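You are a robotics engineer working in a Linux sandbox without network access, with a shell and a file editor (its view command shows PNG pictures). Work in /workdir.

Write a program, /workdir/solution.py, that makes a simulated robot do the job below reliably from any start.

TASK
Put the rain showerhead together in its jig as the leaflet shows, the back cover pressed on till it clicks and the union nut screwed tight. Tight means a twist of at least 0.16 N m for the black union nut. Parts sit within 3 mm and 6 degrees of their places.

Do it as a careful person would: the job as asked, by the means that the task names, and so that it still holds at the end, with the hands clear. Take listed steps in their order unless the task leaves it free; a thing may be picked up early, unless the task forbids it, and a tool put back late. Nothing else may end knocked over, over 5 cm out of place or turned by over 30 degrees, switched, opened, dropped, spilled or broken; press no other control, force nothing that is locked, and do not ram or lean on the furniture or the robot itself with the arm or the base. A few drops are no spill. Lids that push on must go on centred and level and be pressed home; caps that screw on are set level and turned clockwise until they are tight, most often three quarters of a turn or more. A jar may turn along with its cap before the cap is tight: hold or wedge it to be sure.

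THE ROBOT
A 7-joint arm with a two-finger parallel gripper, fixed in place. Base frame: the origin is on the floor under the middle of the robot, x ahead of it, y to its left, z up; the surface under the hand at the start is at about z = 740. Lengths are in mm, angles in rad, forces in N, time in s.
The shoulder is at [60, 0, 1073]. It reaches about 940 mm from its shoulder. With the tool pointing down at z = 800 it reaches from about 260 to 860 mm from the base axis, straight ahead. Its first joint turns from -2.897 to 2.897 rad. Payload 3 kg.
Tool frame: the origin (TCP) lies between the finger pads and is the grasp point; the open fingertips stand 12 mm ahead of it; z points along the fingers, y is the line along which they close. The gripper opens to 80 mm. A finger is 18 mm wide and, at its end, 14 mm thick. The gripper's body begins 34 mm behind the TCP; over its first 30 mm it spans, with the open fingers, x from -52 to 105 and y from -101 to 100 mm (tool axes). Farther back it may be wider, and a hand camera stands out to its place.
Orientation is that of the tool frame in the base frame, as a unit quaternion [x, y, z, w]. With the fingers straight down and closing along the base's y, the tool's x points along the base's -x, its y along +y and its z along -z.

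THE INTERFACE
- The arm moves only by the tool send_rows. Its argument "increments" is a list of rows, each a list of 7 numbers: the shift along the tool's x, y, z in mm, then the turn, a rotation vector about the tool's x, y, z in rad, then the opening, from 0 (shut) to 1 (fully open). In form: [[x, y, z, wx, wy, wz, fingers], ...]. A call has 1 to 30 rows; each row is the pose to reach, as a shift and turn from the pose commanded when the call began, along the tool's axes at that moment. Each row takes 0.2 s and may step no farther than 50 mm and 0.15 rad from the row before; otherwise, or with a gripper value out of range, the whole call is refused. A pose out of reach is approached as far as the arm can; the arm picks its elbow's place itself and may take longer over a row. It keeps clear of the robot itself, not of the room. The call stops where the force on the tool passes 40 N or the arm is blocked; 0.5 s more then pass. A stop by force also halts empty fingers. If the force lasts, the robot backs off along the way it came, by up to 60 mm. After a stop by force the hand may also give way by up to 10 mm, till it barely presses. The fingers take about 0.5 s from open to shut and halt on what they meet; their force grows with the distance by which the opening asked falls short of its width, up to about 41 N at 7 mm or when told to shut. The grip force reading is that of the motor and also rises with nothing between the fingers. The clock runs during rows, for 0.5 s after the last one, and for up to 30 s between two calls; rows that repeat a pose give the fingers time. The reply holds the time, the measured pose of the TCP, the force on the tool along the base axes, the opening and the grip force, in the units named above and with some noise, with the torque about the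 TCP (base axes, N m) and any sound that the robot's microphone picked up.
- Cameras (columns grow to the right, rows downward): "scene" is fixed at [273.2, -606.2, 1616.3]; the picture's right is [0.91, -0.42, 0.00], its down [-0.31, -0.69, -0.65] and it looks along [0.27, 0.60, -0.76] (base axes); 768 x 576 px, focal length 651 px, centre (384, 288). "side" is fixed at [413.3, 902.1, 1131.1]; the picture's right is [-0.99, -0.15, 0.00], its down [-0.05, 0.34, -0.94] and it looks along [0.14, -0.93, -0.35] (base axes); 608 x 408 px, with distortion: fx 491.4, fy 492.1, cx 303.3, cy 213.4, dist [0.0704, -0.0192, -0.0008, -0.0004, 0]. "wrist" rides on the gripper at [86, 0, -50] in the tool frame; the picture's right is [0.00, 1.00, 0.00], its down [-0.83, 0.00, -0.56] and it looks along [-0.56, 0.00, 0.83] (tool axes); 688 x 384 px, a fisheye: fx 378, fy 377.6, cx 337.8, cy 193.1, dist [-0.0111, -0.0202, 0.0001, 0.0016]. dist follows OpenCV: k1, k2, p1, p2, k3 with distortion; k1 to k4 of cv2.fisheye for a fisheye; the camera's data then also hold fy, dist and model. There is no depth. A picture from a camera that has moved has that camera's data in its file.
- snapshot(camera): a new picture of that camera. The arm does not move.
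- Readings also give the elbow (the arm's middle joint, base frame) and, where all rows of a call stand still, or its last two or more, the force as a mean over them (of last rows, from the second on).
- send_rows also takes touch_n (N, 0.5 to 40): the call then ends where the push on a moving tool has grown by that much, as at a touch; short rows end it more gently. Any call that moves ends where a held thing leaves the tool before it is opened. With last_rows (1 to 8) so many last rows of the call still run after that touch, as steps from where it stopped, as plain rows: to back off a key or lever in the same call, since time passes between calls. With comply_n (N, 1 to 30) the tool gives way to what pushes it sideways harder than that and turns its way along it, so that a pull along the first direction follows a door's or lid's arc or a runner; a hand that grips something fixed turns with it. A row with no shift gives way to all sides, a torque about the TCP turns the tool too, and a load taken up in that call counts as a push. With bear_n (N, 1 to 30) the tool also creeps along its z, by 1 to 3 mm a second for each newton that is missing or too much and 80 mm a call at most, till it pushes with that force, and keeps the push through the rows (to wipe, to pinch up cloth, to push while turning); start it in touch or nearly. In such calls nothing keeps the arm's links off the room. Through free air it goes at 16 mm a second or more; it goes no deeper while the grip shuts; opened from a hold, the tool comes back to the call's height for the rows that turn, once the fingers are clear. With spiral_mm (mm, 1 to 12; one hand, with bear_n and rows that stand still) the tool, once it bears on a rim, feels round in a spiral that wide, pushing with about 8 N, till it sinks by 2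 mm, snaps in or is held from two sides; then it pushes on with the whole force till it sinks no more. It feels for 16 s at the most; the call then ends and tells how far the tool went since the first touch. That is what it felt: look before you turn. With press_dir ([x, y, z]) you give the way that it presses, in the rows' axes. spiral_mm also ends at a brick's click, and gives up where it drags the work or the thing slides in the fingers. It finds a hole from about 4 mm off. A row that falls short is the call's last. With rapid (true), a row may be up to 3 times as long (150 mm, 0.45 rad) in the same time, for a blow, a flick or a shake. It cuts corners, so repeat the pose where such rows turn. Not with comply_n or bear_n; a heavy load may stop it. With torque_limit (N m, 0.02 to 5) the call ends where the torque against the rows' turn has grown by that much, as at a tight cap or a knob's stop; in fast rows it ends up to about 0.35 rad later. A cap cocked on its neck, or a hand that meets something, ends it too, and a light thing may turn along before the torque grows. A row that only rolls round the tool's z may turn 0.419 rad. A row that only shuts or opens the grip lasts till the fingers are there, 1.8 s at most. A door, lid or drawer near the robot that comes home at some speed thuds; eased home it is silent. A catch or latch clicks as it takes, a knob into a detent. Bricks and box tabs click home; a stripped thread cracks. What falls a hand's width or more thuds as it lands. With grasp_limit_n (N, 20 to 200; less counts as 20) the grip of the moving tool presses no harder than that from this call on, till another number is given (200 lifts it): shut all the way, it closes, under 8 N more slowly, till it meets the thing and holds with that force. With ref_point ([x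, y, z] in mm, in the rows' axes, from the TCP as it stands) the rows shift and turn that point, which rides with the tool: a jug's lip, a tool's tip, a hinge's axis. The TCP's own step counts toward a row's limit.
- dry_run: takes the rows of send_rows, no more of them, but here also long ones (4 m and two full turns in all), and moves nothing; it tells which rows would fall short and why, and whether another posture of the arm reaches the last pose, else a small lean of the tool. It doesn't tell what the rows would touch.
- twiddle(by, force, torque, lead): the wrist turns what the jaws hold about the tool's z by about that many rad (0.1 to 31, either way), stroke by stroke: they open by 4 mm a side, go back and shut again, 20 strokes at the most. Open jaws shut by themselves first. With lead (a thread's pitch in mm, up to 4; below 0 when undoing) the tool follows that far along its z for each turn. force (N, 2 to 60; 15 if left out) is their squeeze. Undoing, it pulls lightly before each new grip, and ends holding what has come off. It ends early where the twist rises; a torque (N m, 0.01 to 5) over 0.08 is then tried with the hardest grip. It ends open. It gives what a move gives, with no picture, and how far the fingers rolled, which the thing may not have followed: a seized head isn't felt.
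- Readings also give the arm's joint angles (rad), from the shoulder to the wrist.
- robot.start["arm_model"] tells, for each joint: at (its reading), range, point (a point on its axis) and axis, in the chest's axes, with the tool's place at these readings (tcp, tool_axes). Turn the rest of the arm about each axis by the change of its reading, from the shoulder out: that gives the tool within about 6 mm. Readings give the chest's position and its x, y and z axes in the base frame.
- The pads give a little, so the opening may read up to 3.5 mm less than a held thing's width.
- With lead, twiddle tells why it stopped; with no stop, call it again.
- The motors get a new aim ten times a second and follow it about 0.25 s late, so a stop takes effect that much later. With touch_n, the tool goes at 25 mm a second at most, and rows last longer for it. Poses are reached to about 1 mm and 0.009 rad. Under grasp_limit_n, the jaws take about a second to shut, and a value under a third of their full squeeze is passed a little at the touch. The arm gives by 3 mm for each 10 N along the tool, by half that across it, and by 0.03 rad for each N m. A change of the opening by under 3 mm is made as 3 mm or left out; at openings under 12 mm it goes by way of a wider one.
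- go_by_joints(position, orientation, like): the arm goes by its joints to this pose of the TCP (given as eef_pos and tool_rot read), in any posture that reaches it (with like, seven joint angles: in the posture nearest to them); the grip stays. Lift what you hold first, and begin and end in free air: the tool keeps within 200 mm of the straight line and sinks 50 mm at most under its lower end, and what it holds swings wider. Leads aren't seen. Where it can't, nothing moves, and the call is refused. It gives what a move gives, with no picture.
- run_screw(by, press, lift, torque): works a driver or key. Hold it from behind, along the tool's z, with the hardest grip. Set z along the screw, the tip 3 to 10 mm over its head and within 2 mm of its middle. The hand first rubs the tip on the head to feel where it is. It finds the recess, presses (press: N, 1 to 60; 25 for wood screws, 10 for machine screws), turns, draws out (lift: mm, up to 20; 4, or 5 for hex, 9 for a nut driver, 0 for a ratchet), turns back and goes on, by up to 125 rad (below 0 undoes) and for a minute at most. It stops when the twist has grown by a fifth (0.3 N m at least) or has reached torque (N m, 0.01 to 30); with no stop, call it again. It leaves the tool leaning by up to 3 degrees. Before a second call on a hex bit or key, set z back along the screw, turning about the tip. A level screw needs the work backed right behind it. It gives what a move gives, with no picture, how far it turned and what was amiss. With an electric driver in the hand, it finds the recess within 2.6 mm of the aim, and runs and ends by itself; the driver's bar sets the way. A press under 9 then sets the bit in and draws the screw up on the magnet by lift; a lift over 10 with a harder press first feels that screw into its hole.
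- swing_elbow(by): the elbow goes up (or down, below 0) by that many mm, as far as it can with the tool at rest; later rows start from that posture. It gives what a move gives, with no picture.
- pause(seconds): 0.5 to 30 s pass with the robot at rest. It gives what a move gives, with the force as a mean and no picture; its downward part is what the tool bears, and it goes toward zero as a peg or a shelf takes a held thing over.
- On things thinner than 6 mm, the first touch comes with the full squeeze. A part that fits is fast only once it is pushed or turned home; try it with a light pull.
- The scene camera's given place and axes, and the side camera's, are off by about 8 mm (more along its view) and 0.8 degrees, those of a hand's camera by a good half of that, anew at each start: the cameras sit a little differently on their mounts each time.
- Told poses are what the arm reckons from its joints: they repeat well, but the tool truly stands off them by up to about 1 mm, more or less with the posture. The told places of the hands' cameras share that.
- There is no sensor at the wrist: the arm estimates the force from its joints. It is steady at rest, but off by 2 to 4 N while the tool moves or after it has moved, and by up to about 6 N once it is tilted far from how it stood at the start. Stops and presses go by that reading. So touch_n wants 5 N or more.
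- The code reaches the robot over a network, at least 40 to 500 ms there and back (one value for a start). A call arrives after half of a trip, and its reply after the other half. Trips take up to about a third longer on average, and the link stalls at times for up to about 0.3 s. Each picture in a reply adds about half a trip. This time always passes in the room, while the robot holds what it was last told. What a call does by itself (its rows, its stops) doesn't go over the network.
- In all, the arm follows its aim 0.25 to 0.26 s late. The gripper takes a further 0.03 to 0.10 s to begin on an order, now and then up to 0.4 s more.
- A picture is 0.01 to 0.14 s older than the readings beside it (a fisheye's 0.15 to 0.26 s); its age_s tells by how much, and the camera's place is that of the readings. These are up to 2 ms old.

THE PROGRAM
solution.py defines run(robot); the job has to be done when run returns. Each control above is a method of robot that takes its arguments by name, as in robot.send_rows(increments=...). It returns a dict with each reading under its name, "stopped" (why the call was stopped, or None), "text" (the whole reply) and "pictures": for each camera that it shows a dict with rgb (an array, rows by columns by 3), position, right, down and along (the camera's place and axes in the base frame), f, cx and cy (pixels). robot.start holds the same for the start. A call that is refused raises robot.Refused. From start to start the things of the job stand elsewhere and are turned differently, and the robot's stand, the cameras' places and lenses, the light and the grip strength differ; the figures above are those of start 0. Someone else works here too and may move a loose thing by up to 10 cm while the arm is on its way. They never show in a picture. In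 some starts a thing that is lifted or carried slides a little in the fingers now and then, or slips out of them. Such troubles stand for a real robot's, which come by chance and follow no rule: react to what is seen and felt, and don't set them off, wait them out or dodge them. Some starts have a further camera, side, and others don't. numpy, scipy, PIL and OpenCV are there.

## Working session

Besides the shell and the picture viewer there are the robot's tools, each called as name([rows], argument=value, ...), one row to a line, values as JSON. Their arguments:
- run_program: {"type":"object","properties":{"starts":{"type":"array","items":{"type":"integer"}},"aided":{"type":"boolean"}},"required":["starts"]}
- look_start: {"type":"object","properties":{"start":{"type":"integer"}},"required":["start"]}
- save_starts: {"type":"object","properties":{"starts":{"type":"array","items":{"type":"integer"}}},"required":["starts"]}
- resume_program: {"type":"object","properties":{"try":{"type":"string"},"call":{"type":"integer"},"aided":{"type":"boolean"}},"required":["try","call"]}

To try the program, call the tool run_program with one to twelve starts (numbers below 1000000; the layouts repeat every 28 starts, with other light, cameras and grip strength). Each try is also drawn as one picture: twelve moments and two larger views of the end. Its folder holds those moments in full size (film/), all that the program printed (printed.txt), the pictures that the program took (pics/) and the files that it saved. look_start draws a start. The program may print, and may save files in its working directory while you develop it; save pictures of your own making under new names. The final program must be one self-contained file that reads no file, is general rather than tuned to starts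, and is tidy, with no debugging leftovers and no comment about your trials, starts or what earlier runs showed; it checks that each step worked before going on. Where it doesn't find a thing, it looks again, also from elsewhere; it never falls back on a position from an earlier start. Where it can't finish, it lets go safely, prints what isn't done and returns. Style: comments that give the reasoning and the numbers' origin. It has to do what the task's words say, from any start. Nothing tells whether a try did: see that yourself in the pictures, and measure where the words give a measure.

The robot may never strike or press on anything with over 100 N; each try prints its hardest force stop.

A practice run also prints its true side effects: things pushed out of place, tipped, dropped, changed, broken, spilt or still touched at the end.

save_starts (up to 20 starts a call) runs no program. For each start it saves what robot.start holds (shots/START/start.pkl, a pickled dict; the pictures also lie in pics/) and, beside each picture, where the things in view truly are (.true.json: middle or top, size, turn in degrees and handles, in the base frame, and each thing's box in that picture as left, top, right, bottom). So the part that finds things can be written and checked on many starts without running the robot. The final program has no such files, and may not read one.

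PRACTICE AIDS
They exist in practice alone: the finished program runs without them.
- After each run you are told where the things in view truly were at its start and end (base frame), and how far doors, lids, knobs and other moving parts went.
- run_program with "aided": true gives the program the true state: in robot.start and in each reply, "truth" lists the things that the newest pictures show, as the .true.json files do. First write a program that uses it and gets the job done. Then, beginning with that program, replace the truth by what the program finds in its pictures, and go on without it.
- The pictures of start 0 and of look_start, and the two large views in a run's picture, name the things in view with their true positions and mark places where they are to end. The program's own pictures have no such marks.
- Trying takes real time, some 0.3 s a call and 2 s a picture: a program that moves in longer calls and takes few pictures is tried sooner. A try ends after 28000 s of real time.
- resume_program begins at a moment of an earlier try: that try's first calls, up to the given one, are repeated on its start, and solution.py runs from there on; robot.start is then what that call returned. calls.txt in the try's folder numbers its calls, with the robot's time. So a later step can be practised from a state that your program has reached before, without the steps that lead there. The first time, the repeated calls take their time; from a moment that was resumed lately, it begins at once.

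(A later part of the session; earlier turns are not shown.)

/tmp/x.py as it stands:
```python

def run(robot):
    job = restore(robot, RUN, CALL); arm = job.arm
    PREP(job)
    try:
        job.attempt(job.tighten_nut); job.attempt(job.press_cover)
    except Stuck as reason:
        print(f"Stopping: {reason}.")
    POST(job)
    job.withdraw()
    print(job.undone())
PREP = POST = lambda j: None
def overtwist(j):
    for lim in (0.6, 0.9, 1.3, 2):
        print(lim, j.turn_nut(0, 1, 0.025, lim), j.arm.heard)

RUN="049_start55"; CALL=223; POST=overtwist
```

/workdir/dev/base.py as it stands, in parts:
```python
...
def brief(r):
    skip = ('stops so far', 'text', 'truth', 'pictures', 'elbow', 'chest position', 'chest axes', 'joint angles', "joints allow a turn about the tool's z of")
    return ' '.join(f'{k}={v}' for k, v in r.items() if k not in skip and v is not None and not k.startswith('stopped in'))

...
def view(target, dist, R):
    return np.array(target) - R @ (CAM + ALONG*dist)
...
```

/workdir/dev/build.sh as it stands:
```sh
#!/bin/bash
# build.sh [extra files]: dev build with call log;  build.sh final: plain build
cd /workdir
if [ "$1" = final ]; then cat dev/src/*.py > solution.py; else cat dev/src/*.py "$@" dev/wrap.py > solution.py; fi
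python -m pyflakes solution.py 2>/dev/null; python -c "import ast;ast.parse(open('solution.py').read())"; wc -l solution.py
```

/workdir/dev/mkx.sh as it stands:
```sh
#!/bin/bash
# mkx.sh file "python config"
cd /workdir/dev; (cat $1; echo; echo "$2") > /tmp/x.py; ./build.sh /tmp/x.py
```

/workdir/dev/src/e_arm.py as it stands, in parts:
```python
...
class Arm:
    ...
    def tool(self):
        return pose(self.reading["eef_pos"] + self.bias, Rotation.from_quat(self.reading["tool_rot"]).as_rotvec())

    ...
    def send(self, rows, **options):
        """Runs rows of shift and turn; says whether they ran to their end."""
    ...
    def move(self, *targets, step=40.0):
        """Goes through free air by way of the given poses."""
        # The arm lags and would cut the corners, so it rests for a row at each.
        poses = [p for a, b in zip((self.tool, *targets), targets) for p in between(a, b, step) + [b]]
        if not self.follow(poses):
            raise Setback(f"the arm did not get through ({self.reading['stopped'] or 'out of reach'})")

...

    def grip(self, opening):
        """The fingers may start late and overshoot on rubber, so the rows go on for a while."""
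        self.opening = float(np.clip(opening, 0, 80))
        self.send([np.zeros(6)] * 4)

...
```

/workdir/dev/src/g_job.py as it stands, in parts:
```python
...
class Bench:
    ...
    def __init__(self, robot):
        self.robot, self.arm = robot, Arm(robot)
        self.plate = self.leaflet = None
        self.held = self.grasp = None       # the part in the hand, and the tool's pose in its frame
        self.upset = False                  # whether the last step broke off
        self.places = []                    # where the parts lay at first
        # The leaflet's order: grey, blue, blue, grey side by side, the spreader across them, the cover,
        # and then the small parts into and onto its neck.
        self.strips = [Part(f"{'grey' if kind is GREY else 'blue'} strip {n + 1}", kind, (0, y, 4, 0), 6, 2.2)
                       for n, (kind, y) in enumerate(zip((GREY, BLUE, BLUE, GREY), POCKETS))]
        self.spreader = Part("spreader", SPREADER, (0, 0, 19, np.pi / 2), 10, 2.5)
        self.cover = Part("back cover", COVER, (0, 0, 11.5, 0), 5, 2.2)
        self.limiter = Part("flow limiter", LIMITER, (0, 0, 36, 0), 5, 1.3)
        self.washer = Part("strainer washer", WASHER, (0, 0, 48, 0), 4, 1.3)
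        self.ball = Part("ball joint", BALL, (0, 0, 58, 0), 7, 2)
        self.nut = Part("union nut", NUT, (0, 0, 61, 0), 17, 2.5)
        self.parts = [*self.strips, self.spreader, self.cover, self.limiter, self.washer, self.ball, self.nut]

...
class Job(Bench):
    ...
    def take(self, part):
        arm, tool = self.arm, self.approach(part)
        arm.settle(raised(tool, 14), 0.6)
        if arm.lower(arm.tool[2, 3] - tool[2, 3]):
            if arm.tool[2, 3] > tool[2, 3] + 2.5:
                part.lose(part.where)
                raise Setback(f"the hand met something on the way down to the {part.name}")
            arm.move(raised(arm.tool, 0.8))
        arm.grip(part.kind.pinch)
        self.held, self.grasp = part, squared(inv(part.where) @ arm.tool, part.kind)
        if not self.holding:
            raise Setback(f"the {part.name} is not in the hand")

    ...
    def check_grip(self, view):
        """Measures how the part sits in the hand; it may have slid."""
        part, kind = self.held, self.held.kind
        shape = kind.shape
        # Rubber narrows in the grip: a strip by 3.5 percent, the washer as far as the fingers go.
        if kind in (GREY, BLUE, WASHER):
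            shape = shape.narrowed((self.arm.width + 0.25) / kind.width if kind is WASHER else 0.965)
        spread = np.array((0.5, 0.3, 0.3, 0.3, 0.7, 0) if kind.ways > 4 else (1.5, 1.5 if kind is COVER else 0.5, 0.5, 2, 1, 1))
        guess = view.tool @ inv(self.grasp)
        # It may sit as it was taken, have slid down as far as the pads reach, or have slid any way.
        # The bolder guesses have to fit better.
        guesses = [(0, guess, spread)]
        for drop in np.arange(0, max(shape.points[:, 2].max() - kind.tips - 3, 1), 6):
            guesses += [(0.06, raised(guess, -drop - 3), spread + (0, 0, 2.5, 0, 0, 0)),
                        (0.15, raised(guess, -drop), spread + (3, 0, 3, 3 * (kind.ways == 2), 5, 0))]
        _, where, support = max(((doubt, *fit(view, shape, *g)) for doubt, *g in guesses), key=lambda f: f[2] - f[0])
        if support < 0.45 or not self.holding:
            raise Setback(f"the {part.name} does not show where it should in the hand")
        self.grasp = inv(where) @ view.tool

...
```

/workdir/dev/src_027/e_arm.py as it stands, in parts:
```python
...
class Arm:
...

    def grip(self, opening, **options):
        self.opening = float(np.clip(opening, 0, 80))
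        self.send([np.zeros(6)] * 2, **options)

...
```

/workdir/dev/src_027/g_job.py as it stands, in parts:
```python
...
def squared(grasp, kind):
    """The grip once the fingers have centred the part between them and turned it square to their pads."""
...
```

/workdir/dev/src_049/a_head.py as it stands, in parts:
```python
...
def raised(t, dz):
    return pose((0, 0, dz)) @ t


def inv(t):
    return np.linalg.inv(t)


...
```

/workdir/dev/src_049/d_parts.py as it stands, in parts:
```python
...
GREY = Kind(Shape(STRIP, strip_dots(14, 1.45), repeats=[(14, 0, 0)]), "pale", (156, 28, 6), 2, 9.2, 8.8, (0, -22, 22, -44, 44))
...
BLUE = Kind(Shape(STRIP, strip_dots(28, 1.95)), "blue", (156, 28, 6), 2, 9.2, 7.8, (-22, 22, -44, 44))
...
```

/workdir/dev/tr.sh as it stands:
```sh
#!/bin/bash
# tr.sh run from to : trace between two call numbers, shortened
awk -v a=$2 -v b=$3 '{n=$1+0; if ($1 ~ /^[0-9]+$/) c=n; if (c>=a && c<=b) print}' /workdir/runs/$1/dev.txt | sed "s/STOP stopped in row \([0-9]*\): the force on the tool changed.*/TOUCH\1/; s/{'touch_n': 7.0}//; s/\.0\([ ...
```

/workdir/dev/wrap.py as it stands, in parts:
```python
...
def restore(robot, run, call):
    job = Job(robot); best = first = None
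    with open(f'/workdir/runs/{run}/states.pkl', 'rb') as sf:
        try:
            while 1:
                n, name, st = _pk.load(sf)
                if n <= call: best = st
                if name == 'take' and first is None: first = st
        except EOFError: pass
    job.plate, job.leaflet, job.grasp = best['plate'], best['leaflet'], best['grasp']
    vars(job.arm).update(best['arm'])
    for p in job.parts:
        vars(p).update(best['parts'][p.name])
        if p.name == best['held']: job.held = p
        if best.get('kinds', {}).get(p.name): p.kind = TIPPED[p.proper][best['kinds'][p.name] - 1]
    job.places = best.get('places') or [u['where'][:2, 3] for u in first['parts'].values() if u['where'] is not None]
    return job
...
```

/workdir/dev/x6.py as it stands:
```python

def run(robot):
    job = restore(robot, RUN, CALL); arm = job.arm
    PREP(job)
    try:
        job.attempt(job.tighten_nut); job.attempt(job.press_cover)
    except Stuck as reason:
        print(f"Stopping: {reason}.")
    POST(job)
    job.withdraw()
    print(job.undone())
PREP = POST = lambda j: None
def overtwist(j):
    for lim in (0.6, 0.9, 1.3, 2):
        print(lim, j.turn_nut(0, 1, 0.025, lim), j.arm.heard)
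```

resume_program(try="049_start55", call=223, aided=true)

```text
start 55: the program ran to its end; ended at 744 s after 124 calls; force stops 0; side effects: none; picture: runs/050_start55/film.png
truly, at the start (base frame, mm): grey nozzle strip middle [456.0, -81.0, 747.0], turned 53.0 degrees; blue nozzle strip middle [726.0, 264.0, 747.0], turned -39.0 degrees; blue nozzle strip middle [586.0, 127.0, 747.0], turned -87.0 degrees; grey nozzle strip middle [713.0, 96.0, 747.0], turned -3.0 degrees; white water spreader middle [434.0, 142.0, 745.0], turned -2.0 degrees; green flow limiter middle [596.0, -233.0, 746.0], turned -176.0 degrees; red strainer washer middle [619.0, -334.0, 745.0], turned -104.0 degrees; chrome ball joint middle [652.0, -277.0, 762.0], turned -59.0 degrees; shower back cover middle [834.0, -381.0, 766.0], turned -61.0 degrees; black union nut middle [494.0, -333.0, 754.0], turned 124.0 degrees; shower face plate middle [643.0, -94.0, 764.0], turned -90.0 degrees
truly, at the end (base frame, mm): grey nozzle strip middle [706.0, -95.0, 761.0], turned 90.0 degrees; blue nozzle strip middle [619.0, -94.0, 761.0], turned 90.0 degrees; blue nozzle strip middle [667.0, -94.0, 761.0], turned -91.0 degrees; grey nozzle strip middle [580.0, -94.0, 761.0], turned 90.0 degrees; white water spreader middle [643.0, -94.0, 774.0], turned -91.0 degrees; green flow limiter middle [643.0, -95.0, 792.0], turned 110.0 degrees; red strainer washer middle [643.0, -94.0, 803.0], turned -100.0 degrees; chrome ball joint middle [643.0, -94.0, 830.0], turned -46.0 degrees; shower back cover middle [643.0, -94.0, 788.0], turned 0.0 degrees; black union nut middle [643.0, -94.0, 817.0], turned 152.0 degrees; shower face plate middle [643.0, -94.0, 764.0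], turned -90.0 degrees; showerhead leaflet middle [938.0, -5.0, 873.0], turned -88.0 degrees
0.6 (np.float64(0.22578525829882024), True) snap
0.9 (np.float64(0.23579262468434115), True) snap
1.3 (np.float64(0.4840071972662243), False) snap
2 (np.float64(0.48000080439252235), False) snap
[]
```

```bash
cd /workdir/dev; grep -E "turn_nut<|->" /workdir/runs/050_start55/dev.txt | grep -v "move<" | sed -E 's/<tighten_nut[a-z_<]*//; s/\{.torque_limit.: //; s/stopped in //; s/: the torque.*//' | cut -c1-130
```

```text
   3 t=483 grip<turn_nut n=4  p=[640.2, -96.0, 871.5] F=[-1.1, -0.5, 0.7] Mz=0.18 w=54.2/0.1   
   6 t=488 grip<turn_nut n=4  p=[639.8, -95.1, 832.7] F=[0.5, 2.4, 0.6] Mz=-0.07 w=41.4/36.7   
   7 t=490 turn_nut n=5 0.35} p=[640.2, -94.1, 832.9] F=[-1.9, 2.5, 0.9] Mz=0.19 w=41.4/36.0   
   8 t=492 turn_nut n=5 0.35} p=[640.7, -93.4, 832.9] F=[0.8, 4.9, 0.0] Mz=0.07 w=41.4/36.3   
   9 t=494 turn_nut n=5 0.35} p=[641.8, -93.1, 832.8] F=[2.3, 0.3, -0.6] Mz=0.01 w=41.4/35.9   
   10 t=496 turn_nut n=5 0.35} p=[643.0, -93.4, 832.9] F=[2.6, 1.9, 0.6] Mz=0.16 w=41.4/36.1   
   11 t=498 turn_nut n=5 0.35} p=[644.2, -94.0, 832.6] F=[0.2, -1.1, 2.4] Mz=-0.01 w=41.4/36.1   
   12 t=500 turn_nut n=5 0.35} p=[644.6, -95.2, 833.1] F=[2.5, -1.4, 1.0] Mz=0.01 w=41.4/35.6   
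   13 t=502 turn_nut n=5 0.35} p=[644.5, -95.4, 833.1] F=[0.3, -2.3, 1.5] Mz=0.04 w=41.4/35.3   
   14 t=504 turn_nut n=5 0.35} p=[643.9, -96.3, 832.7] F=[-2.1, -4.1, 3.9] Mz=0.1 w=41.4/35.8   
   15 t=505 turn_nut n=5 0.35} p=[643.3, -96.6, 832.9] F=[-3.6, -1.2, 3.1] Mz=-0.03 w=41.4/35.5   
   16 t=508 turn_nut n=5 0.35} p=[642.9, -96.6, 832.9] F=[-5.0, -1.7, 5.8] Mz=0.09 w=41.4/36.1   
   17 t=510 grip<turn_nut n=4  p=[642.9, -96.6, 832.9] F=[-0.4, 1.5, 0.3] Mz=0.07 w=54.4/0.0   
   18 t=512 grip<turn_nut n=4  p=[642.9, -96.6, 832.9] F=[-0.5, 1.5, 0.3] Mz=0.07 w=54.4/0.0   
   24 t=528 grip<turn_nut n=4  p=[643.0, -95.0, 831.2] F=[0.2, 0.1, 0.7] Mz=0.14 w=40.2/36.3   
   25 t=530 turn_nut n=5 0.35} p=[643.0, -95.1, 831.2] F=[-0.4, 0.4, 1.4] Mz=0.16 w=40.2/35.7   
   26 t=532 turn_nut n=5 0.35} p=[643.1, -95.1, 831.1] F=[-1.9, 0.2, 2.4] Mz=0.13 w=40.2/36.4   
   27 t=533 turn_nut n=5 0.35} p=[643.1, -95.3, 831.2] F=[2.5, 1.6, 2.4] Mz=0.23 w=40.2/36.2   
   28 t=535 turn_nut n=5 0.35} p=[643.1, -95.4, 831.1] F=[-1.2, 1.7, 2.0] Mz=0.11 w=40.2/36.7   
   29 t=537 turn_nut n=5 0.35} p=[642.8, -95.0, 831.1] F=[0.3, 0.0, 3.6] Mz=0.21 w=40.2/36.1   
   30 t=539 turn_nut n=5 0.35} p=[642.9, -95.1, 831.1] F=[-0.7, 2.9, 3.4] Mz=0.19 w=40.2/35.7   
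   31 t=541 turn_nut n=5 0.35} p=[642.8, -94.7, 831.1] F=[0.7, -2.6, 5.6] Mz=0.14 w=40.2/36.2   
   32 t=543 turn_nut n=5 0.35} p=[642.8, -94.8, 831.1] F=[-0.8, 0.1, 5.2] Mz=0.11 w=40.2/36.3   
   33 t=545 turn_nut n=5 0.35} p=[642.8, -94.9, 831.0] F=[-0.4, 0.4, 5.8] Mz=0.21 w=40.2/35.8   
   34 t=547 turn_nut n=5 0.35} p=[642.7, -94.9, 831.0] F=[1.7, 1.6, 5.1] Mz=0.14 w=40.2/36.2   
   35 t=549 grip<turn_nut n=4  p=[642.8, -94.9, 831.0] F=[-0.6, 1.2, 0.6] Mz=0.07 w=54.2/0.0   
   36 t=551 grip<turn_nut n=4  p=[642.7, -94.9, 831.0] F=[-0.6, 1.3, 0.6] Mz=0.07 w=54.2/0.1   
   41 t=566 grip<turn_nut n=4  p=[642.9, -94.8, 830.4] F=[-0.2, 1.9, -0.1] Mz=0.13 w=41.4/36.3   
   42 t=567 turn_nut n=5 0.35} p=[642.9, -95.3, 830.4] F=[-1.0, 1.0, 0.1] Mz=0.03 w=41.4/36.1   
   43 t=569 turn_nut n=5 0.35} p=[642.7, -95.5, 830.3] F=[-1.3, 0.0, 3.3] Mz=0.16 w=41.4/35.1   
   44 t=571 turn_nut n=5 0.35} p=[642.7, -95.9, 830.1] F=[-1.4, 0.2, 1.9] Mz=0.13 w=41.4/36.4   
   45 t=573 turn_nut n=5 0.35} p=[642.3, -95.9, 830.1] F=[0.2, 1.4, 2.0] Mz=0.09 w=41.4/35.8   
   46 t=575 turn_nut n=5 0.35} p=[642.0, -95.6, 830.0] F=[-1.6, 1.0, 2.5] Mz=0.15 w=41.4/35.8   
   47 t=577 turn_nut n=5 0.35} p=[642.0, -95.4, 830.0] F=[-1.9, 3.4, 3.3] Mz=0.25 w=41.4/35.3   
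   48 t=579 turn_nut n=5 0.35} p=[641.8, -95.1, 830.0] F=[2.4, 2.0, 5.2] Mz=0.1 w=41.4/35.9   
   49 t=580 turn_nut n=5 0.35} p=[642.3, -94.6, 830.0] F=[-1.6, 3.7, 6.3] Mz=0.24 w=41.4/36.1   
   50 t=582 turn_nut n=5 0.35} p=[642.4, -94.5, 830.0] F=[1.5, 3.1, 4.4] Mz=0.22 w=41.4/35.8   
   51 t=584 turn_nut n=5 0.35} p=[642.8, -94.7, 830.1] F=[1.0, 1.0, 4.6] Mz=0.14 w=41.4/36.3   
   52 t=586 grip<turn_nut n=4  p=[642.8, -94.7, 830.1] F=[-1.0, 0.1, 0.4] Mz=0.14 w=54.4/0.0   
   53 t=588 grip<turn_nut n=4  p=[642.8, -94.7, 830.1] F=[-1.0, 0.1, 0.3] Mz=0.15 w=54.4/0.0   
   58 t=602 grip<turn_nut n=4  p=[642.2, -94.9, 829.1] F=[0.0, 2.4, -0.1] Mz=0.12 w=40.6/36.3   
   59 t=604 turn_nut n=5 0.35} p=[642.2, -95.1, 829.0] F=[-0.6, -0.5, 0.4] Mz=0.17 w=40.6/36.0   
   60 t=606 turn_nut n=5 0.35} p=[642.2, -95.3, 829.0] F=[-1.2, 0.7, 3.2] Mz=0.18 w=40.6/36.3   
   61 t=608 turn_nut n=5 0.35} p=[642.2, -95.4, 829.0] F=[-0.2, 1.1, 2.5] Mz=0.17 w=40.6/36.3   
   62 t=610 turn_nut n=5 0.35} p=[642.3, -95.7, 828.9] F=[-0.5, 1.8, 3.2] Mz=0.12 w=40.6/36.1   
   63 t=612 turn_nut n=5 0.35} p=[642.2, -95.6, 828.9] F=[1.2, 1.7, 3.5] Mz=0.24 w=40.6/35.6   
   64 t=614 turn_nut n=5 0.35} p=[642.2, -95.5, 828.9] F=[-2.0, 0.0, 2.4] Mz=0.15 w=40.6/36.6   
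   65 t=616 turn_nut n=5 0.35} p=[642.3, -95.5, 828.9] F=[2.3, 0.9, 4.2] Mz=0.22 w=40.6/36.2   
   66 t=618 turn_nut n=5 0.35} p=[642.4, -95.4, 828.8] F=[0.2, 0.9, 5.0] Mz=0.2 w=40.6/36.0   
   67 t=619 turn_nut n=5 0.35} p=[642.6, -95.3, 828.8] F=[-2.0, 2.0, 5.5] Mz=0.25 w=40.6/36.0   
   68 t=621 turn_nut n=5 0.35} p=[642.7, -95.3, 828.8] F=[2.3, 2.2, 3.6] Mz=0.24 w=40.6/36.9   
   69 t=623 grip<turn_nut n=4  p=[642.7, -95.3, 828.8] F=[0.1, 1.3, -1.1] Mz=0.22 w=53.5/0.0   
   70 t=625 grip<turn_nut n=4  p=[642.7, -95.3, 828.8] F=[0.1, 1.3, -1.2] Mz=0.24 w=53.5/0.2   
   75 t=639 grip<turn_nut n=4  p=[642.4, -95.0, 827.3] F=[0.4, 1.5, 0.3] Mz=0.09 w=41.2/36.0   
   76 t=641 turn_nut n=5 0.35} p=[642.4, -95.3, 827.3] F=[-0.4, -0.7, 0.3] Mz=0.14 w=41.2/36.1   
   77 t=643 turn_nut n=5 0.35} p=[642.2, -95.5, 827.3] F=[1.4, 2.6, 2.0] Mz=0.19 w=41.2/36.1   
   78 t=645 turn_nut n=5 0.35} p=[642.1, -95.7, 827.3] F=[-0.6, 0.9, 3.7] Mz=0.2 w=41.2/35.7   
   79 t=647 turn_nut n=5 0.35} p=[642.0, -95.7, 827.3] F=[0.0, 0.6, 3.3] Mz=0.23 w=41.2/36.6   
   80 t=649 turn_nut n=5 0.35} p=[641.9, -95.7, 827.2] F=[0.7, 0.8, 2.5] Mz=0.21 w=41.2/36.1   
   81 t=650 turn_nut n=5 0.35} p=[642.0, -95.6, 827.2] F=[-2.4, 2.3, 3.4] Mz=0.21 w=41.2/35.8   
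   82 t=652 turn_nut n=5 0.35} p=[642.0, -95.4, 827.2] F=[2.1, 0.9, 3.0] Mz=0.17 w=41.2/36.5   
   83 t=654 turn_nut n=5 0.35} p=[642.1, -95.3, 827.2] F=[0.4, 4.2, 5.3] Mz=0.17 w=41.2/36.1   
   84 t=656 turn_nut n=5 0.35} p=[642.3, -95.2, 827.2] F=[0.8, 2.3, 2.9] Mz=0.12 w=41.2/36.3   
   85 t=658 turn_nut n=5 0.35} p=[642.6, -95.2, 827.1] F=[1.8, 1.5, 0.2] Mz=0.2 w=41.2/35.7  STOP row 5
   86 t=660 grip<turn_nut n=4  p=[642.5, -95.2, 827.1] F=[0.6, 1.1, -0.3] Mz=0.23 w=54.2/0.1   
   87 t=662 grip<turn_nut n=4  p=[642.5, -95.2, 827.1] F=[0.6, 1.0, -0.3] Mz=0.22 w=54.2/0.0   
   94 t=679 grip<turn_nut n=4  p=[641.9, -95.0, 824.8] F=[-0.8, 0.4, 0.2] Mz=0.15 w=40.8/36.4   
   95 t=683 turn_nut n=20 0.55} p=[642.0, -94.6, 824.8] F=[-0.3, 1.1, 1.9] Mz=0.17 w=40.3/34.0  STOP row 11
   96 t=685 grip<turn_nut n=4  p=[642.0, -94.6, 824.8] F=[-0.5, 0.2, 1.8] Mz=0.13 w=54.2/0.1   
   -> -1.6
   101 t=694 grip<turn_nut<overtwist n=4  p=[641.4, -95.3, 858.5] F=[0.1, 1.5, -0.3] Mz=0.14 w=54.2/0.0   
   105 t=699 grip<turn_nut<overtwist n=4  p=[642.1, -94.7, 824.7] F=[-0.4, 3.0, 0.3] Mz=0.11 w=41.4/35.9   
   106 t=703 turn_nut<overtwist<run n=20 0.6} p=[641.9, -94.7, 824.7] F=[-1.1, -0.9, 0.7] Mz=0.1 w=40.3/32.7  STOP row 12
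   107 t=705 grip<turn_nut<overtwist n=4  p=[641.9, -94.7, 824.7] F=[-1.0, -0.9, 0.7] Mz=0.18 w=54.2/0.0   
   108 t=707 grip<turn_nut<overtwist n=4  p=[641.9, -94.7, 824.7] F=[-1.0, -0.8, 0.7] Mz=0.16 w=54.2/0.1   
   110 t=710 grip<turn_nut<overtwist n=4  p=[642.3, -94.8, 824.7] F=[-0.9, 0.2, -0.3] Mz=0.07 w=41.3/36.4   
   111 t=714 turn_nut<overtwist<run n=20 0.9} p=[642.2, -94.7, 824.8] F=[0.2, 1.8, -0.2] Mz=0.18 w=40.3/32.3  STOP row 12
   112 t=716 grip<turn_nut<overtwist n=4  p=[642.2, -94.7, 824.8] F=[0.6, 0.7, -0.2] Mz=0.17 w=54.2/0.0   
   113 t=717 grip<turn_nut<overtwist n=4  p=[642.2, -94.7, 824.8] F=[0.6, 0.6, -0.2] Mz=0.17 w=54.2/0.0   
   115 t=720 grip<turn_nut<overtwist n=4  p=[641.9, -95.0, 824.9] F=[-2.6, 3.0, -1.0] Mz=0.12 w=41.4/35.8   
   116 t=726 turn_nut<overtwist<run n=20 1.3} p=[642.1, -94.6, 825.1] F=[-0.4, -0.7, -1.1] Mz=0.77 w=41.4/35.9   
   117 t=728 grip<turn_nut<overtwist n=4  p=[642.2, -94.6, 825.1] F=[-0.7, -0.4, -1.4] Mz=0.12 w=54.4/0.0   
   118 t=730 grip<turn_nut<overtwist n=4  p=[642.1, -94.6, 825.1] F=[-0.7, -0.4, -1.3] Mz=0.11 w=54.4/0.1   
   121 t=735 grip<turn_nut<overtwist n=4  p=[641.8, -94.8, 824.9] F=[-1.5, 2.0, 0.6] Mz=0.13 w=41.4/35.5   
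   122 t=740 turn_nut<overtwist<run n=20 2} p=[642.3, -94.4, 824.8] F=[-1.5, 0.1, 1.8] Mz=0.68 w=41.4/36.0   
   123 t=742 grip<turn_nut<overtwist n=4  p=[642.0, -94.4, 824.7] F=[-1.1, 0.5, -0.9] Mz=0.04 w=54.4/0.0   
```

```bash
cd /workdir/dev; ./mkx.sh x6.py 'RUN="049_start55"; CALL=233; PREP=lambda j: (setattr(j.arm,"heard","snappop"), j.arm.grip(54), setattr(j,"upset",True))'
```

```text
1679 solution.py
```

resume_program(try="049_start55", call=233, aided=true)

```text
start 55: the program ran to its end; ended at 724 s after 108 calls; force stops 0; side effects: none; picture: runs/051_start55/film.png
truly, at the start (base frame, mm): grey nozzle strip middle [456.0, -81.0, 747.0], turned 53.0 degrees; blue nozzle strip middle [726.0, 264.0, 747.0], turned -39.0 degrees; blue nozzle strip middle [586.0, 127.0, 747.0], turned -87.0 degrees; grey nozzle strip middle [713.0, 96.0, 747.0], turned -3.0 degrees; white water spreader middle [434.0, 142.0, 745.0], turned -2.0 degrees; green flow limiter middle [596.0, -233.0, 746.0], turned -176.0 degrees; red strainer washer middle [619.0, -334.0, 745.0], turned -104.0 degrees; chrome ball joint middle [652.0, -277.0, 762.0], turned -59.0 degrees; shower back cover middle [834.0, -381.0, 766.0], turned -61.0 degrees; black union nut middle [494.0, -333.0, 754.0], turned 124.0 degrees; shower face plate middle [643.0, -94.0, 764.0], turned -90.0 degrees
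truly, at the end (base frame, mm): chrome ball joint middle [643.0, -94.0, 830.0], turned -46.0 degrees; shower back cover middle [643.0, -94.0, 788.0], turned 0.0 degrees; black union nut middle [643.0, -94.0, 817.0], turned 153.0 degrees; shower face plate middle [643.0, -94.0, 764.0], turned -90.0 degrees; showerhead leaflet middle [938.0, -5.0, 873.0], turned -88.0 degrees
[]
```

```bash
cd /workdir/dev; ./tr.sh 051_start55 0 26 150; cat > x7.py <<'E'

def run(robot):
    job = restore(robot, RUN, CALL); arm = job.arm
    arm.opening = 0
    arm.send([np.zeros(6)] * 4, grasp_limit_n=20); print(arm.reading['text'][:420])
    arm.send([np.zeros(6)] * 4, grasp_limit_n=200); print(arm.reading['text'][:420])
    arm.move(raised(arm.tool, 30))
    r = robot.snapshot(camera="wrist"); print([(t['name'], t['centre'], t['yaw'], t['tilt']) for t in r['truth'] if 'strip' in t['name']])
E
./mkx.sh x7.py 'RUN="049_start49"; CALL=45'
```

```text
 1 t=503 grip<<lambda> n=4 p=[643.1,-97.3,833.4] F=[-1.4,0.9,0.7] w=54.4/0.1 
1 recover
 2 t=504 grip<recover n=4 p=[643.1,-97.3,833.4] F=[-1.5,1,0.8] w=60.4/0.0 
 3 t=506 recover n=2 p=[636.6,-99.1,879.3] F=[1.4,0.2,-0.6] w=60.4/0.0 
3 tighten_nut
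 4 t=509 move<travel<press_cover n=11 p=[641.4,-95.3,878.4] F=[-0.7,0,0.5] w=60.4/0.1 
 5 t=511 grip<press_cover<tighten_nut n=4 p=[641.5,-95.4,878.4] F=[-0.6,0,0.5] w=0.0/25.5 
 6 t=512 move<settle<press_cover n=2 p=[640.7,-95.9,872.2] F=[0.2,1.7,1.5] w=0.0/25.4 
 7 t=514 lower<press_cover<tighten_nut n=5 p=[640.7,-95.4,864.2] F=[-1.2,0.9,4.9] w=0.0/25.7 
 8 t=515 press<press_cover<tighten_nut n=3 p=[640.8,-95.4,864.2] F=[-2.1,1.6,8.1] w=0.0/25.0 
 9 t=517 press<press_cover<tighten_nut n=3 p=[640.4,-95.3,864.1] F=[-0.6,1.2,9.1] w=0.0/25.3 
 10 t=518 press<press_cover<tighten_nut n=3 p=[640.4,-95.3,864.1] F=[-1,1.3,13.2] w=0.0/25.3 
 11 t=520 press<press_cover<tighten_nut n=3 p=[640.4,-95.3,864.1] F=[-1.7,1.4,15.3] w=0.0/25.4 
 12 t=521 press<press_cover<tighten_nut n=3 p=[640.2,-95.2,864.1] F=[-0.6,0.7,18.7] w=0.0/26.0 
 13 t=523 press<press_cover<tighten_nut n=3 p=[640.1,-95.1,863.9] F=[-0.9,0.7,20.6] w=0.0/25.6 
 14 t=524 press<press_cover<tighten_nut n=3 p=[640.4,-94.9,864] F=[-1.6,0.9,25.1] w=0.0/25.7 snap 
 15 t=526 press<press_cover<tighten_nut n=3 p=[640.3,-94.9,864] F=[-1,1.3,26.8] w=0.0/25.1 
 16 t=527 press<press_cover<tighten_nut n=3 p=[640.4,-94.9,864] F=[-2.1,1.5,31] w=0.0/25.5 
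 17 t=529 press<press_cover<tighten_nut n=5 p=[641.1,-95.2,864.3] F=[-1.1,0.8,5.5] w=0.0/25.4 
 18 t=530 move<press_cover<tighten_nut n=2 p=[640.6,-95.2,892.3] F=[0.3,0.5,-0.5] w=0.0/25.6 
 19 t=535 move<travel<tighten_nut n=20 p=[640.1,-96.2,892.2] F=[-1.2,1.7,-0.9] w=53.6/0.1 
 20 t=539 move<travel<tighten_nut n=14 p=[640.6,-95.3,871.9] F=[-0.4,1.5,0.6] w=53.6/0.1 
 21 t=540 grip<turn_nut<tighten_nut n=4 p=[640.5,-95.4,871.9] F=[-0.4,1.4,0.6] w=53.6/0.1 
 22 t=542 move<turn_nut<tighten_nut n=2 p=[639.9,-96.9,872.2] F=[0.6,1.8,0.2] w=53.6/0.0 
 23 t=543 move<settle<turn_nut n=2 p=[639.9,-96,832.5] F=[-1,0.5,-0.5] w=53.6/0.1 
 24 t=545 grip<turn_nut<tighten_nut n=4 p=[640.1,-95.1,832.6] F=[-2,2.7,-0.3] w=40.4/36.2 
 25 t=547 turn_nut<tighten_nut n=5 {'torque_limit': 0.35} p=[640.4,-94.2,832.5] F=[1,4.4,0.4] w=40.4/36.2 
 26 t=548 turn_nut<tighten_nut n=5 {'torque_limit': 0.35} p=[641.1,-93.1,832.4] F=[2.2,3.5,-0.5] w=40.4/36.0 
1672 solution.py
```

resume_program(try="049_start49", call=45, aided=true)

```text
start 49: the program ran to its end; ended at 123 s after 4 calls; force stops 0; side effects: rain strip1 is still touched; picture: runs/052_start49/film.png
truly, at the start (base frame, mm): grey nozzle strip middle [414.0, 36.0, 747.0], turned 107.0 degrees; blue nozzle strip middle [779.0, -1.0, 747.0], turned 92.0 degrees; blue nozzle strip middle [593.0, 114.0, 747.0], turned -67.0 degrees; grey nozzle strip middle [690.0, 145.0, 747.0], turned -108.0 degrees; white water spreader middle [523.0, 317.0, 745.0], turned 178.0 degrees; green flow limiter middle [521.0, -384.0, 746.0], turned -168.0 degrees; red strainer washer middle [494.0, -309.0, 745.0], turned -148.0 degrees; chrome ball joint middle [461.0, -123.0, 762.0], turned 27.0 degrees; shower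 back cover middle [839.0, -407.0, 766.0], turned -86.0 degrees; black union nut middle [562.0, -282.0, 754.0], turned -14.0 degrees; shower face plate middle [643.0, -94.0, 764.0], turned -90.0 degrees
truly, at the end (base frame, mm): grey nozzle strip middle [414.0, 36.0, 747.0], turned 107.0 degrees; blue nozzle strip middle [777.0, -10.0, 776.0], turned 92.0 degrees; blue nozzle strip middle [593.0, 114.0, 747.0], turned -67.0 degrees; grey nozzle strip middle [690.0, 145.0, 747.0], turned -108.0 degrees; white water spreader middle [523.0, 317.0, 745.0], turned 178.0 degrees; green flow limiter middle [521.0, -384.0, 746.0], turned -168.0 degrees; red strainer washer middle [494.0, -309.0, 745.0], turned -148.0 degrees; chrome ball joint middle [461.0, -123.0, 762.0], turned 27.0 degrees; shower back cover middle [839.0, -407.0, 766.0], turned -86.0 degrees; black union nut middle [562.0, -282.0, 754.0], turned -14.0 degrees; showerhead leaflet middle [923.0, 8.0, 873.0], turned -87.0 degrees; shower face plate middle [643.0, -94.0, 764.0], turned -90.0 degrees
time: 120.3
eef_pos: [772.4, 33.7, 761.6]
tool_rot: [0.691, 0.713, 0.085, 0.084]
ft_force: [-3.5, 0.1, 3.9]
mean force: [-3.11, 0.3, 3.56]
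moment: [0.21, -0.32, -0.14]
grip_width: 9.7
grip_force: 22.7
joint angles: [0.208, 0.883, -0.162, 1.667, 0.286, 0.374, 1.405]
elbow: [352.0, 47.9, 1211.1]
joints allow a turn about the tool's z of: [1.047, -5.76]
chest position: [0.0, 0.0, 1072.8]
chest axes: [[1.0, 0.0, 0.0001],
time: 121.7
eef_pos: [772.2, 33.7, 761.8]
tool_rot: [0.691, 0.713, 0.084, 0.083]
ft_force: [-3.7, 0.2, 4.3]
mean force: [-3.63, 0.2, 4.32]
moment: [0.21, -0.33, -0.11]
grip_width: 9.2
grip_force: 40.8
joint angles: [0.208, 0.881, -0.162, 1.667, 0.284, 0.375, 1.405]
elbow: [352.0, 47.9, 1211.1]
joints allow a turn about the tool's z of: [1.047, -5.76]
chest position: [0.0, 0.0, 1072.8]
chest axes: [[1.0, 0.0, 0.0001],
[('grey nozzle strip', [414.0, 36.0, 747.0], 107.0, 0), ('blue nozzle strip', [777.0, -10.0, 776.0], 92.0, 9), ('blue nozzle strip', [593.0, 114.0, 747.0], -67.0, 0), ('grey nozzle strip', [690.0, 145.0, 747.0], -108.0, 0)]
```

```bash
cd /workdir/dev; python - <<'E'
def rep(a,b):
    global s
    assert s.count(a)==1,a
    s=s.replace(a,b)
s=open('src/e_arm.py').read()
rep("    def grip(self, opening):","    def grip(self, opening, **options):")
rep("self.send([np.zeros(6)] * 4)","self.send([np.zeros(6)] * 4, **options)")
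open('src/e_arm.py','w').write(s)
s=open('src/g_job.py').read()
rep("""        arm.grip(part.kind.pinch)
        self.held, self.grasp = part, squared(inv(part.where) @ arm.tool, part.kind)
""","""        if abs(tool[2, 1]) > 0.05:      # rolled fingers that shut at full speed would strike the part against the table
            arm.grip(part.kind.pinch, grasp_limit_n=20)
            arm.grip(part.kind.pinch, grasp_limit_n=200)
        else:
            arm.grip(part.kind.pinch)
        self.held, self.taken = part, inv(part.where) @ arm.tool
        self.grasp = squared(self.taken, part.kind)
""")
rep("""        self.held = self.grasp = None       # the part in the hand, and the tool's pose in its frame
""","""        self.held = self.grasp = None       # the part in the hand, and the tool's pose in its frame
        self.taken = None                   # that pose before the fingers shut
""")
rep("""        # It may sit as it was taken, have slid down as far as the pads reach, or have slid any way.
        # The bolder guesses have to fit better.
        guesses = [(0, guess, spread)]
""","""        # It may sit square, have stayed askew between the pads, have slid down as far as they reach, or have slid
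        # any way. The bolder guesses have to fit better.
        guesses = [(0, guess, spread)]
        if kind in (GREY, BLUE):
            guesses.append((0.06, view.tool @ inv(self.taken), spread + (0, 1.5, 0.5, 3, 0, 0)))
""")
open('src/g_job.py','w').write(s)
s=open('wrap.py').read()
rep("job.plate, job.leaflet, job.grasp = best['plate'], best['leaflet'], best['grasp']","job.plate, job.leaflet, job.grasp = best['plate'], best['leaflet'], best['grasp']; job.taken = job.grasp")
open('wrap.py','w').write(s)
E
./build.sh
```

```text
1670 solution.py
```

run_program(starts=[39,44,48,49,55,56], aided=true)

```text
start 39: the program ran to its end; ended at 613 s after 328 calls; force stops 0; side effects: none; picture: runs/053_start39/film.png
truly, at the start (base frame, mm): grey nozzle strip middle [641.0, 360.0, 747.0], turned 1.0 degrees; blue nozzle strip middle [670.0, 65.0, 747.0], turned 93.0 degrees; blue nozzle strip middle [462.0, -86.0, 747.0], turned 105.0 degrees; grey nozzle strip middle [769.0, 59.0, 747.0], turned 75.0 degrees; white water spreader middle [820.0, 193.0, 745.0], turned 98.0 degrees; green flow limiter middle [589.0, -293.0, 746.0], turned 159.0 degrees; red strainer washer middle [789.0, -253.0, 745.0], turned 85.0 degrees; chrome ball joint middle [489.0, -429.0, 762.0], turned 99.0 degrees; shower back cover middle [644.0, -437.0, 766.0], turned -170.0 degrees; black union nut middle [497.0, -331.0, 754.0], turned 166.0 degrees
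truly, at the end (base frame, mm): grey nozzle strip middle [706.0, -144.0, 761.0], turned 90.0 degrees; blue nozzle strip middle [667.0, -144.0, 761.0], turned 90.0 degrees; blue nozzle strip middle [619.0, -144.0, 761.0], turned -90.0 degrees; grey nozzle strip middle [580.0, -144.0, 761.0], turned 90.0 degrees; white water spreader middle [643.0, -144.0, 774.0], turned 90.0 degrees; green flow limiter middle [643.0, -144.0, 792.0], turned 98.0 degrees; red strainer washer middle [643.0, -144.0, 803.0], turned 97.0 degrees; chrome ball joint middle [643.0, -144.0, 830.0], turned 129.0 degrees; shower back cover middle [643.0, -144.0, 788.0], turned 180.0 degrees; black union nut middle [643.0, -144.0, 817.0], turned -164.0 degrees; shower face plate middle [643.0, -144.0, 764.0], turned -90.0 degrees; showerhead leaflet middle [938.0, -108.0, 873.0], turned -88.0 degrees
The showerhead is together and its nut is tight.

start 44: the program ran to its end; ended at 691 s after 358 calls; force stops 0; side effects: none; picture: runs/053_start44/film.png
truly, at the start (base frame, mm): grey nozzle strip middle [597.0, 270.0, 747.0], turned 109.0 degrees; blue nozzle strip middle [772.0, -126.0, 747.0], turned -93.0 degrees; blue nozzle strip middle [415.0, 73.0, 747.0], turned 96.0 degrees; grey nozzle strip middle [656.0, 95.0, 747.0], turned 96.0 degrees; white water spreader middle [760.0, 68.0, 745.0], turned -174.0 degrees; green flow limiter middle [417.0, -408.0, 746.0], turned -162.0 degrees; red strainer washer middle [761.0, -265.0, 745.0], turned 165.0 degrees; chrome ball joint middle [574.0, -590.0, 762.0], turned -163.0 degrees; shower back cover middle [785.0, -414.0, 766.0], turned -111.0 degrees; black union nut middle [464.0, -522.0, 754.0],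 turned -40.0 degrees; shower face plate middle [643.0, -144.0, 764.0], turned -90.0 degrees
truly, at the end (base frame, mm): grey nozzle strip middle [580.0, -144.0, 761.0], turned 90.0 degrees; blue nozzle strip middle [619.0, -144.0, 761.0], turned 90.0 degrees; blue nozzle strip middle [667.0, -144.0, 761.0], turned 90.0 degrees; grey nozzle strip middle [706.0, -144.0, 761.0], turned 90.0 degrees; white water spreader middle [643.0, -144.0, 774.0], turned -90.0 degrees; green flow limiter middle [643.0, -144.0, 792.0], turned -130.0 degrees; red strainer washer middle [643.0, -144.0, 803.0], turned -148.0 degrees; chrome ball joint middle [643.0, -144.0, 830.0], turned -118.0 degrees; shower back cover middle [643.0, -144.0, 788.0], turned -90.0 degrees; black union nut middle [643.0, -144.0, 817.0], turned 1.0 degrees; shower face plate middle [643.0, -144.0, 764.0], turned -90.0 degrees; showerhead leaflet middle [924.0, 10.0, 873.0], turned -90.0 degrees
Setback: the flow limiter is not in the hand.
The showerhead is together and its nut is tight.

start 48: the program ran to its end; ended at 737 s after 381 calls; force stops 0; side effects: none; picture: runs/053_start48/film.png
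truly, at the start (base frame, mm): grey nozzle strip middle [436.0, 143.0, 747.0], turned 75.0 degrees; blue nozzle strip middle [586.0, 480.0, 747.0], turned -111.0 degrees; blue nozzle strip middle [355.0, 335.0, 747.0], turned -100.0 degrees; grey nozzle strip middle [715.0, 418.0, 747.0], turned 115.0 degrees; white water spreader middle [503.0, 653.0, 745.0], turned -174.0 degrees; green flow limiter middle [421.0, 323.0, 746.0], turned -55.0 degrees; red strainer washer middle [599.0, -2.0, 745.0], turned -93.0 degrees; chrome ball joint middle [664.0, 25.0, 762.0], turned -54.0 degrees; shower back cover middle [857.0, -88.0, 766.0], turned 133.0 degrees; black union nut middle [639.0, -154.0, 754.0], turned 43.0 degrees
truly, at the end (base frame, mm): grey nozzle strip middle [706.0, 206.0, 761.0], turned 90.0 degrees; blue nozzle strip middle [619.0, 206.0, 761.0], turned -90.0 degrees; blue nozzle strip middle [667.0, 206.0, 761.0], turned -90.0 degrees; grey nozzle strip middle [580.0, 206.0, 761.0], turned 90.0 degrees; white water spreader middle [643.0, 206.0, 774.0], turned 89.0 degrees; green flow limiter middle [643.0, 206.0, 792.0], turned -69.0 degrees; red strainer washer middle [643.0, 206.0, 803.0], turned -83.0 degrees; chrome ball joint middle [643.0, 206.0, 830.0], turned 1.0 degrees; shower back cover middle [643.0, 206.0, 788.0], turned 180.0 degrees; black union nut middle [643.0, 206.0, 817.0], turned 74.0 degrees; shower face plate middle [643.0, 206.0, 764.0], turned -90.0 degrees; showerhead leaflet middle [918.0, 305.0, 873.0], turned -91.0 degrees
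Setback: the arm did not get through (stopped in row 9: the held thing left the tool; the commanded pose is now the measured one).
Setback: the arm did not get through (stopped in row 4: the held thing left the tool; the commanded pose is now the measured one).
The showerhead is together and its nut is tight.

start 49: the program ran to its end; ended at 633 s after 349 calls; force stops 0; side effects: none; picture: runs/053_start49/film.png
truly, at the start (base frame, mm): grey nozzle strip middle [414.0, 36.0, 747.0], turned 107.0 degrees; blue nozzle strip middle [779.0, -1.0, 747.0], turned 92.0 degrees; blue nozzle strip middle [593.0, 114.0, 747.0], turned -67.0 degrees; grey nozzle strip middle [690.0, 145.0, 747.0], turned -108.0 degrees; white water spreader middle [523.0, 317.0, 745.0], turned 178.0 degrees; green flow limiter middle [521.0, -384.0, 746.0], turned -168.0 degrees; red strainer washer middle [494.0, -309.0, 745.0], turned -148.0 degrees; chrome ball joint middle [461.0, -123.0, 762.0], turned 27.0 degrees; shower back cover middle [839.0, -407.0, 766.0], turned -86.0 degrees; black union nut middle [562.0, -282.0, 754.0], turned -14.0 degrees; shower face plate middle [643.0, -94.0, 764.0], turned -90.0 degrees
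truly, at the end (base frame, mm): grey nozzle strip middle [706.0, -94.0, 761.0], turned 90.0 degrees; blue nozzle strip middle [619.0, -94.0, 761.0], turned -90.0 degrees; blue nozzle strip middle [667.0, -94.0, 761.0], turned -90.0 degrees; grey nozzle strip middle [580.0, -94.0, 761.0], turned -90.0 degrees; white water spreader middle [643.0, -94.0, 774.0], turned 90.0 degrees; green flow limiter middle [643.0, -94.0, 792.0], turned -137.0 degrees; red strainer washer middle [643.0, -94.0, 803.0], turned -117.0 degrees; chrome ball joint middle [643.0, -94.0, 830.0], turned 28.0 degrees; shower back cover middle [643.0, -94.0, 788.0], turned -90.0 degrees; black union nut middle [643.0, -94.0, 817.0], turned 1.0 degrees; shower face plate middle [643.0, -94.0, 764.0], turned -90.0 degrees; showerhead leaflet middle [923.0, 8.0, 873.0], turned -87.0 degrees
The showerhead is together and its nut is tight.

start 55: the program ran to its end; ended at 688 s after 334 calls; force stops 0; side effects: none; picture: runs/053_start55/film.png
truly, at the start (base frame, mm): grey nozzle strip middle [456.0, -81.0, 747.0], turned 53.0 degrees; blue nozzle strip middle [726.0, 264.0, 747.0], turned -39.0 degrees; blue nozzle strip middle [586.0, 127.0, 747.0], turned -87.0 degrees; grey nozzle strip middle [713.0, 96.0, 747.0], turned -3.0 degrees; white water spreader middle [434.0, 142.0, 745.0], turned -2.0 degrees; green flow limiter middle [596.0, -233.0, 746.0], turned -176.0 degrees; red strainer washer middle [619.0, -334.0, 745.0], turned -104.0 degrees; chrome ball joint middle [652.0, -277.0, 762.0], turned -59.0 degrees; shower back cover middle [834.0, -381.0, 766.0], turned -61.0 degrees; black union nut middle [494.0, -333.0, 754.0], turned 124.0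 degrees; shower face plate middle [643.0, -94.0, 764.0], turned -90.0 degrees
truly, at the end (base frame, mm): grey nozzle strip middle [706.0, -95.0, 761.0], turned 90.0 degrees; blue nozzle strip middle [619.0, -94.0, 761.0], turned 90.0 degrees; blue nozzle strip middle [667.0, -94.0, 761.0], turned -90.0 degrees; grey nozzle strip middle [580.0, -93.0, 761.0], turned 90.0 degrees; white water spreader middle [643.0, -94.0, 774.0], turned -90.0 degrees; green flow limiter middle [643.0, -94.0, 792.0], turned 98.0 degrees; red strainer washer middle [643.0, -94.0, 803.0], turned -96.0 degrees; chrome ball joint middle [643.0, -94.0, 830.0], turned -34.0 degrees; shower back cover middle [643.0, -94.0, 788.0], turned 0.0 degrees; black union nut middle [643.0, -94.0, 817.0], turned 146.0 degrees; shower face plate middle [643.0, -94.0, 764.0], turned -90.0 degrees; showerhead leaflet middle [938.0, -5.0, 873.0], turned -88.0 degrees
The showerhead is together and its nut is tight.

start 56: the program ran to its end; ended at 659 s after 356 calls; force stops 1, the hardest at 40 N; side effects: none; picture: runs/053_start56/film.png
truly, at the start (base frame, mm): grey nozzle strip middle [481.0, 259.0, 747.0], turned 135.0 degrees; blue nozzle strip middle [610.0, 227.0, 747.0], turned -98.0 degrees; blue nozzle strip middle [485.0, 82.0, 747.0], turned -116.0 degrees; grey nozzle strip middle [711.0, 229.0, 747.0], turned 105.0 degrees; white water spreader middle [499.0, 400.0, 745.0], turned 99.0 degrees; green flow limiter middle [417.0, -190.0, 746.0], turned 107.0 degrees; red strainer washer middle [698.0, -163.0, 745.0], turned 150.0 degrees; chrome ball joint middle [472.0, -70.0, 762.0], turned -150.0 degrees; shower back cover middle [624.0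, -354.0, 766.0], turned -97.0 degrees; black union nut middle [637.0, -145.0, 754.0], turned 134.0 degrees; shower face plate middle [643.0, 6.0, 764.0], turned -90.0 degrees
truly, at the end (base frame, mm): grey nozzle strip middle [706.0, 5.0, 761.0], turned 90.0 degrees; blue nozzle strip middle [619.0, 6.0, 761.0], turned -90.0 degrees; blue nozzle strip middle [667.0, 6.0, 761.0], turned -90.0 degrees; grey nozzle strip middle [580.0, 6.0, 761.0], turned 90.0 degrees; white water spreader middle [643.0, 6.0, 774.0], turned 90.0 degrees; green flow limiter middle [643.0, 5.0, 792.0], turned 134.0 degrees; red strainer washer middle [643.0, 5.0, 803.0], turned 96.0 degrees; chrome ball joint middle [643.0, 6.0, 830.0], turned -139.0 degrees; shower back cover middle [643.0, 6.0, 788.0], turned -90.0 degrees; black union nut middle [643.0, 6.0, 817.0], turned 102.0 degrees; shower face plate middle [643.0, 6.0, 764.0], turned -90.0 degrees; showerhead leaflet middle [945.0, 130.0, 873.0], turned -89.0 degrees
The showerhead is together and its nut is tight.
```

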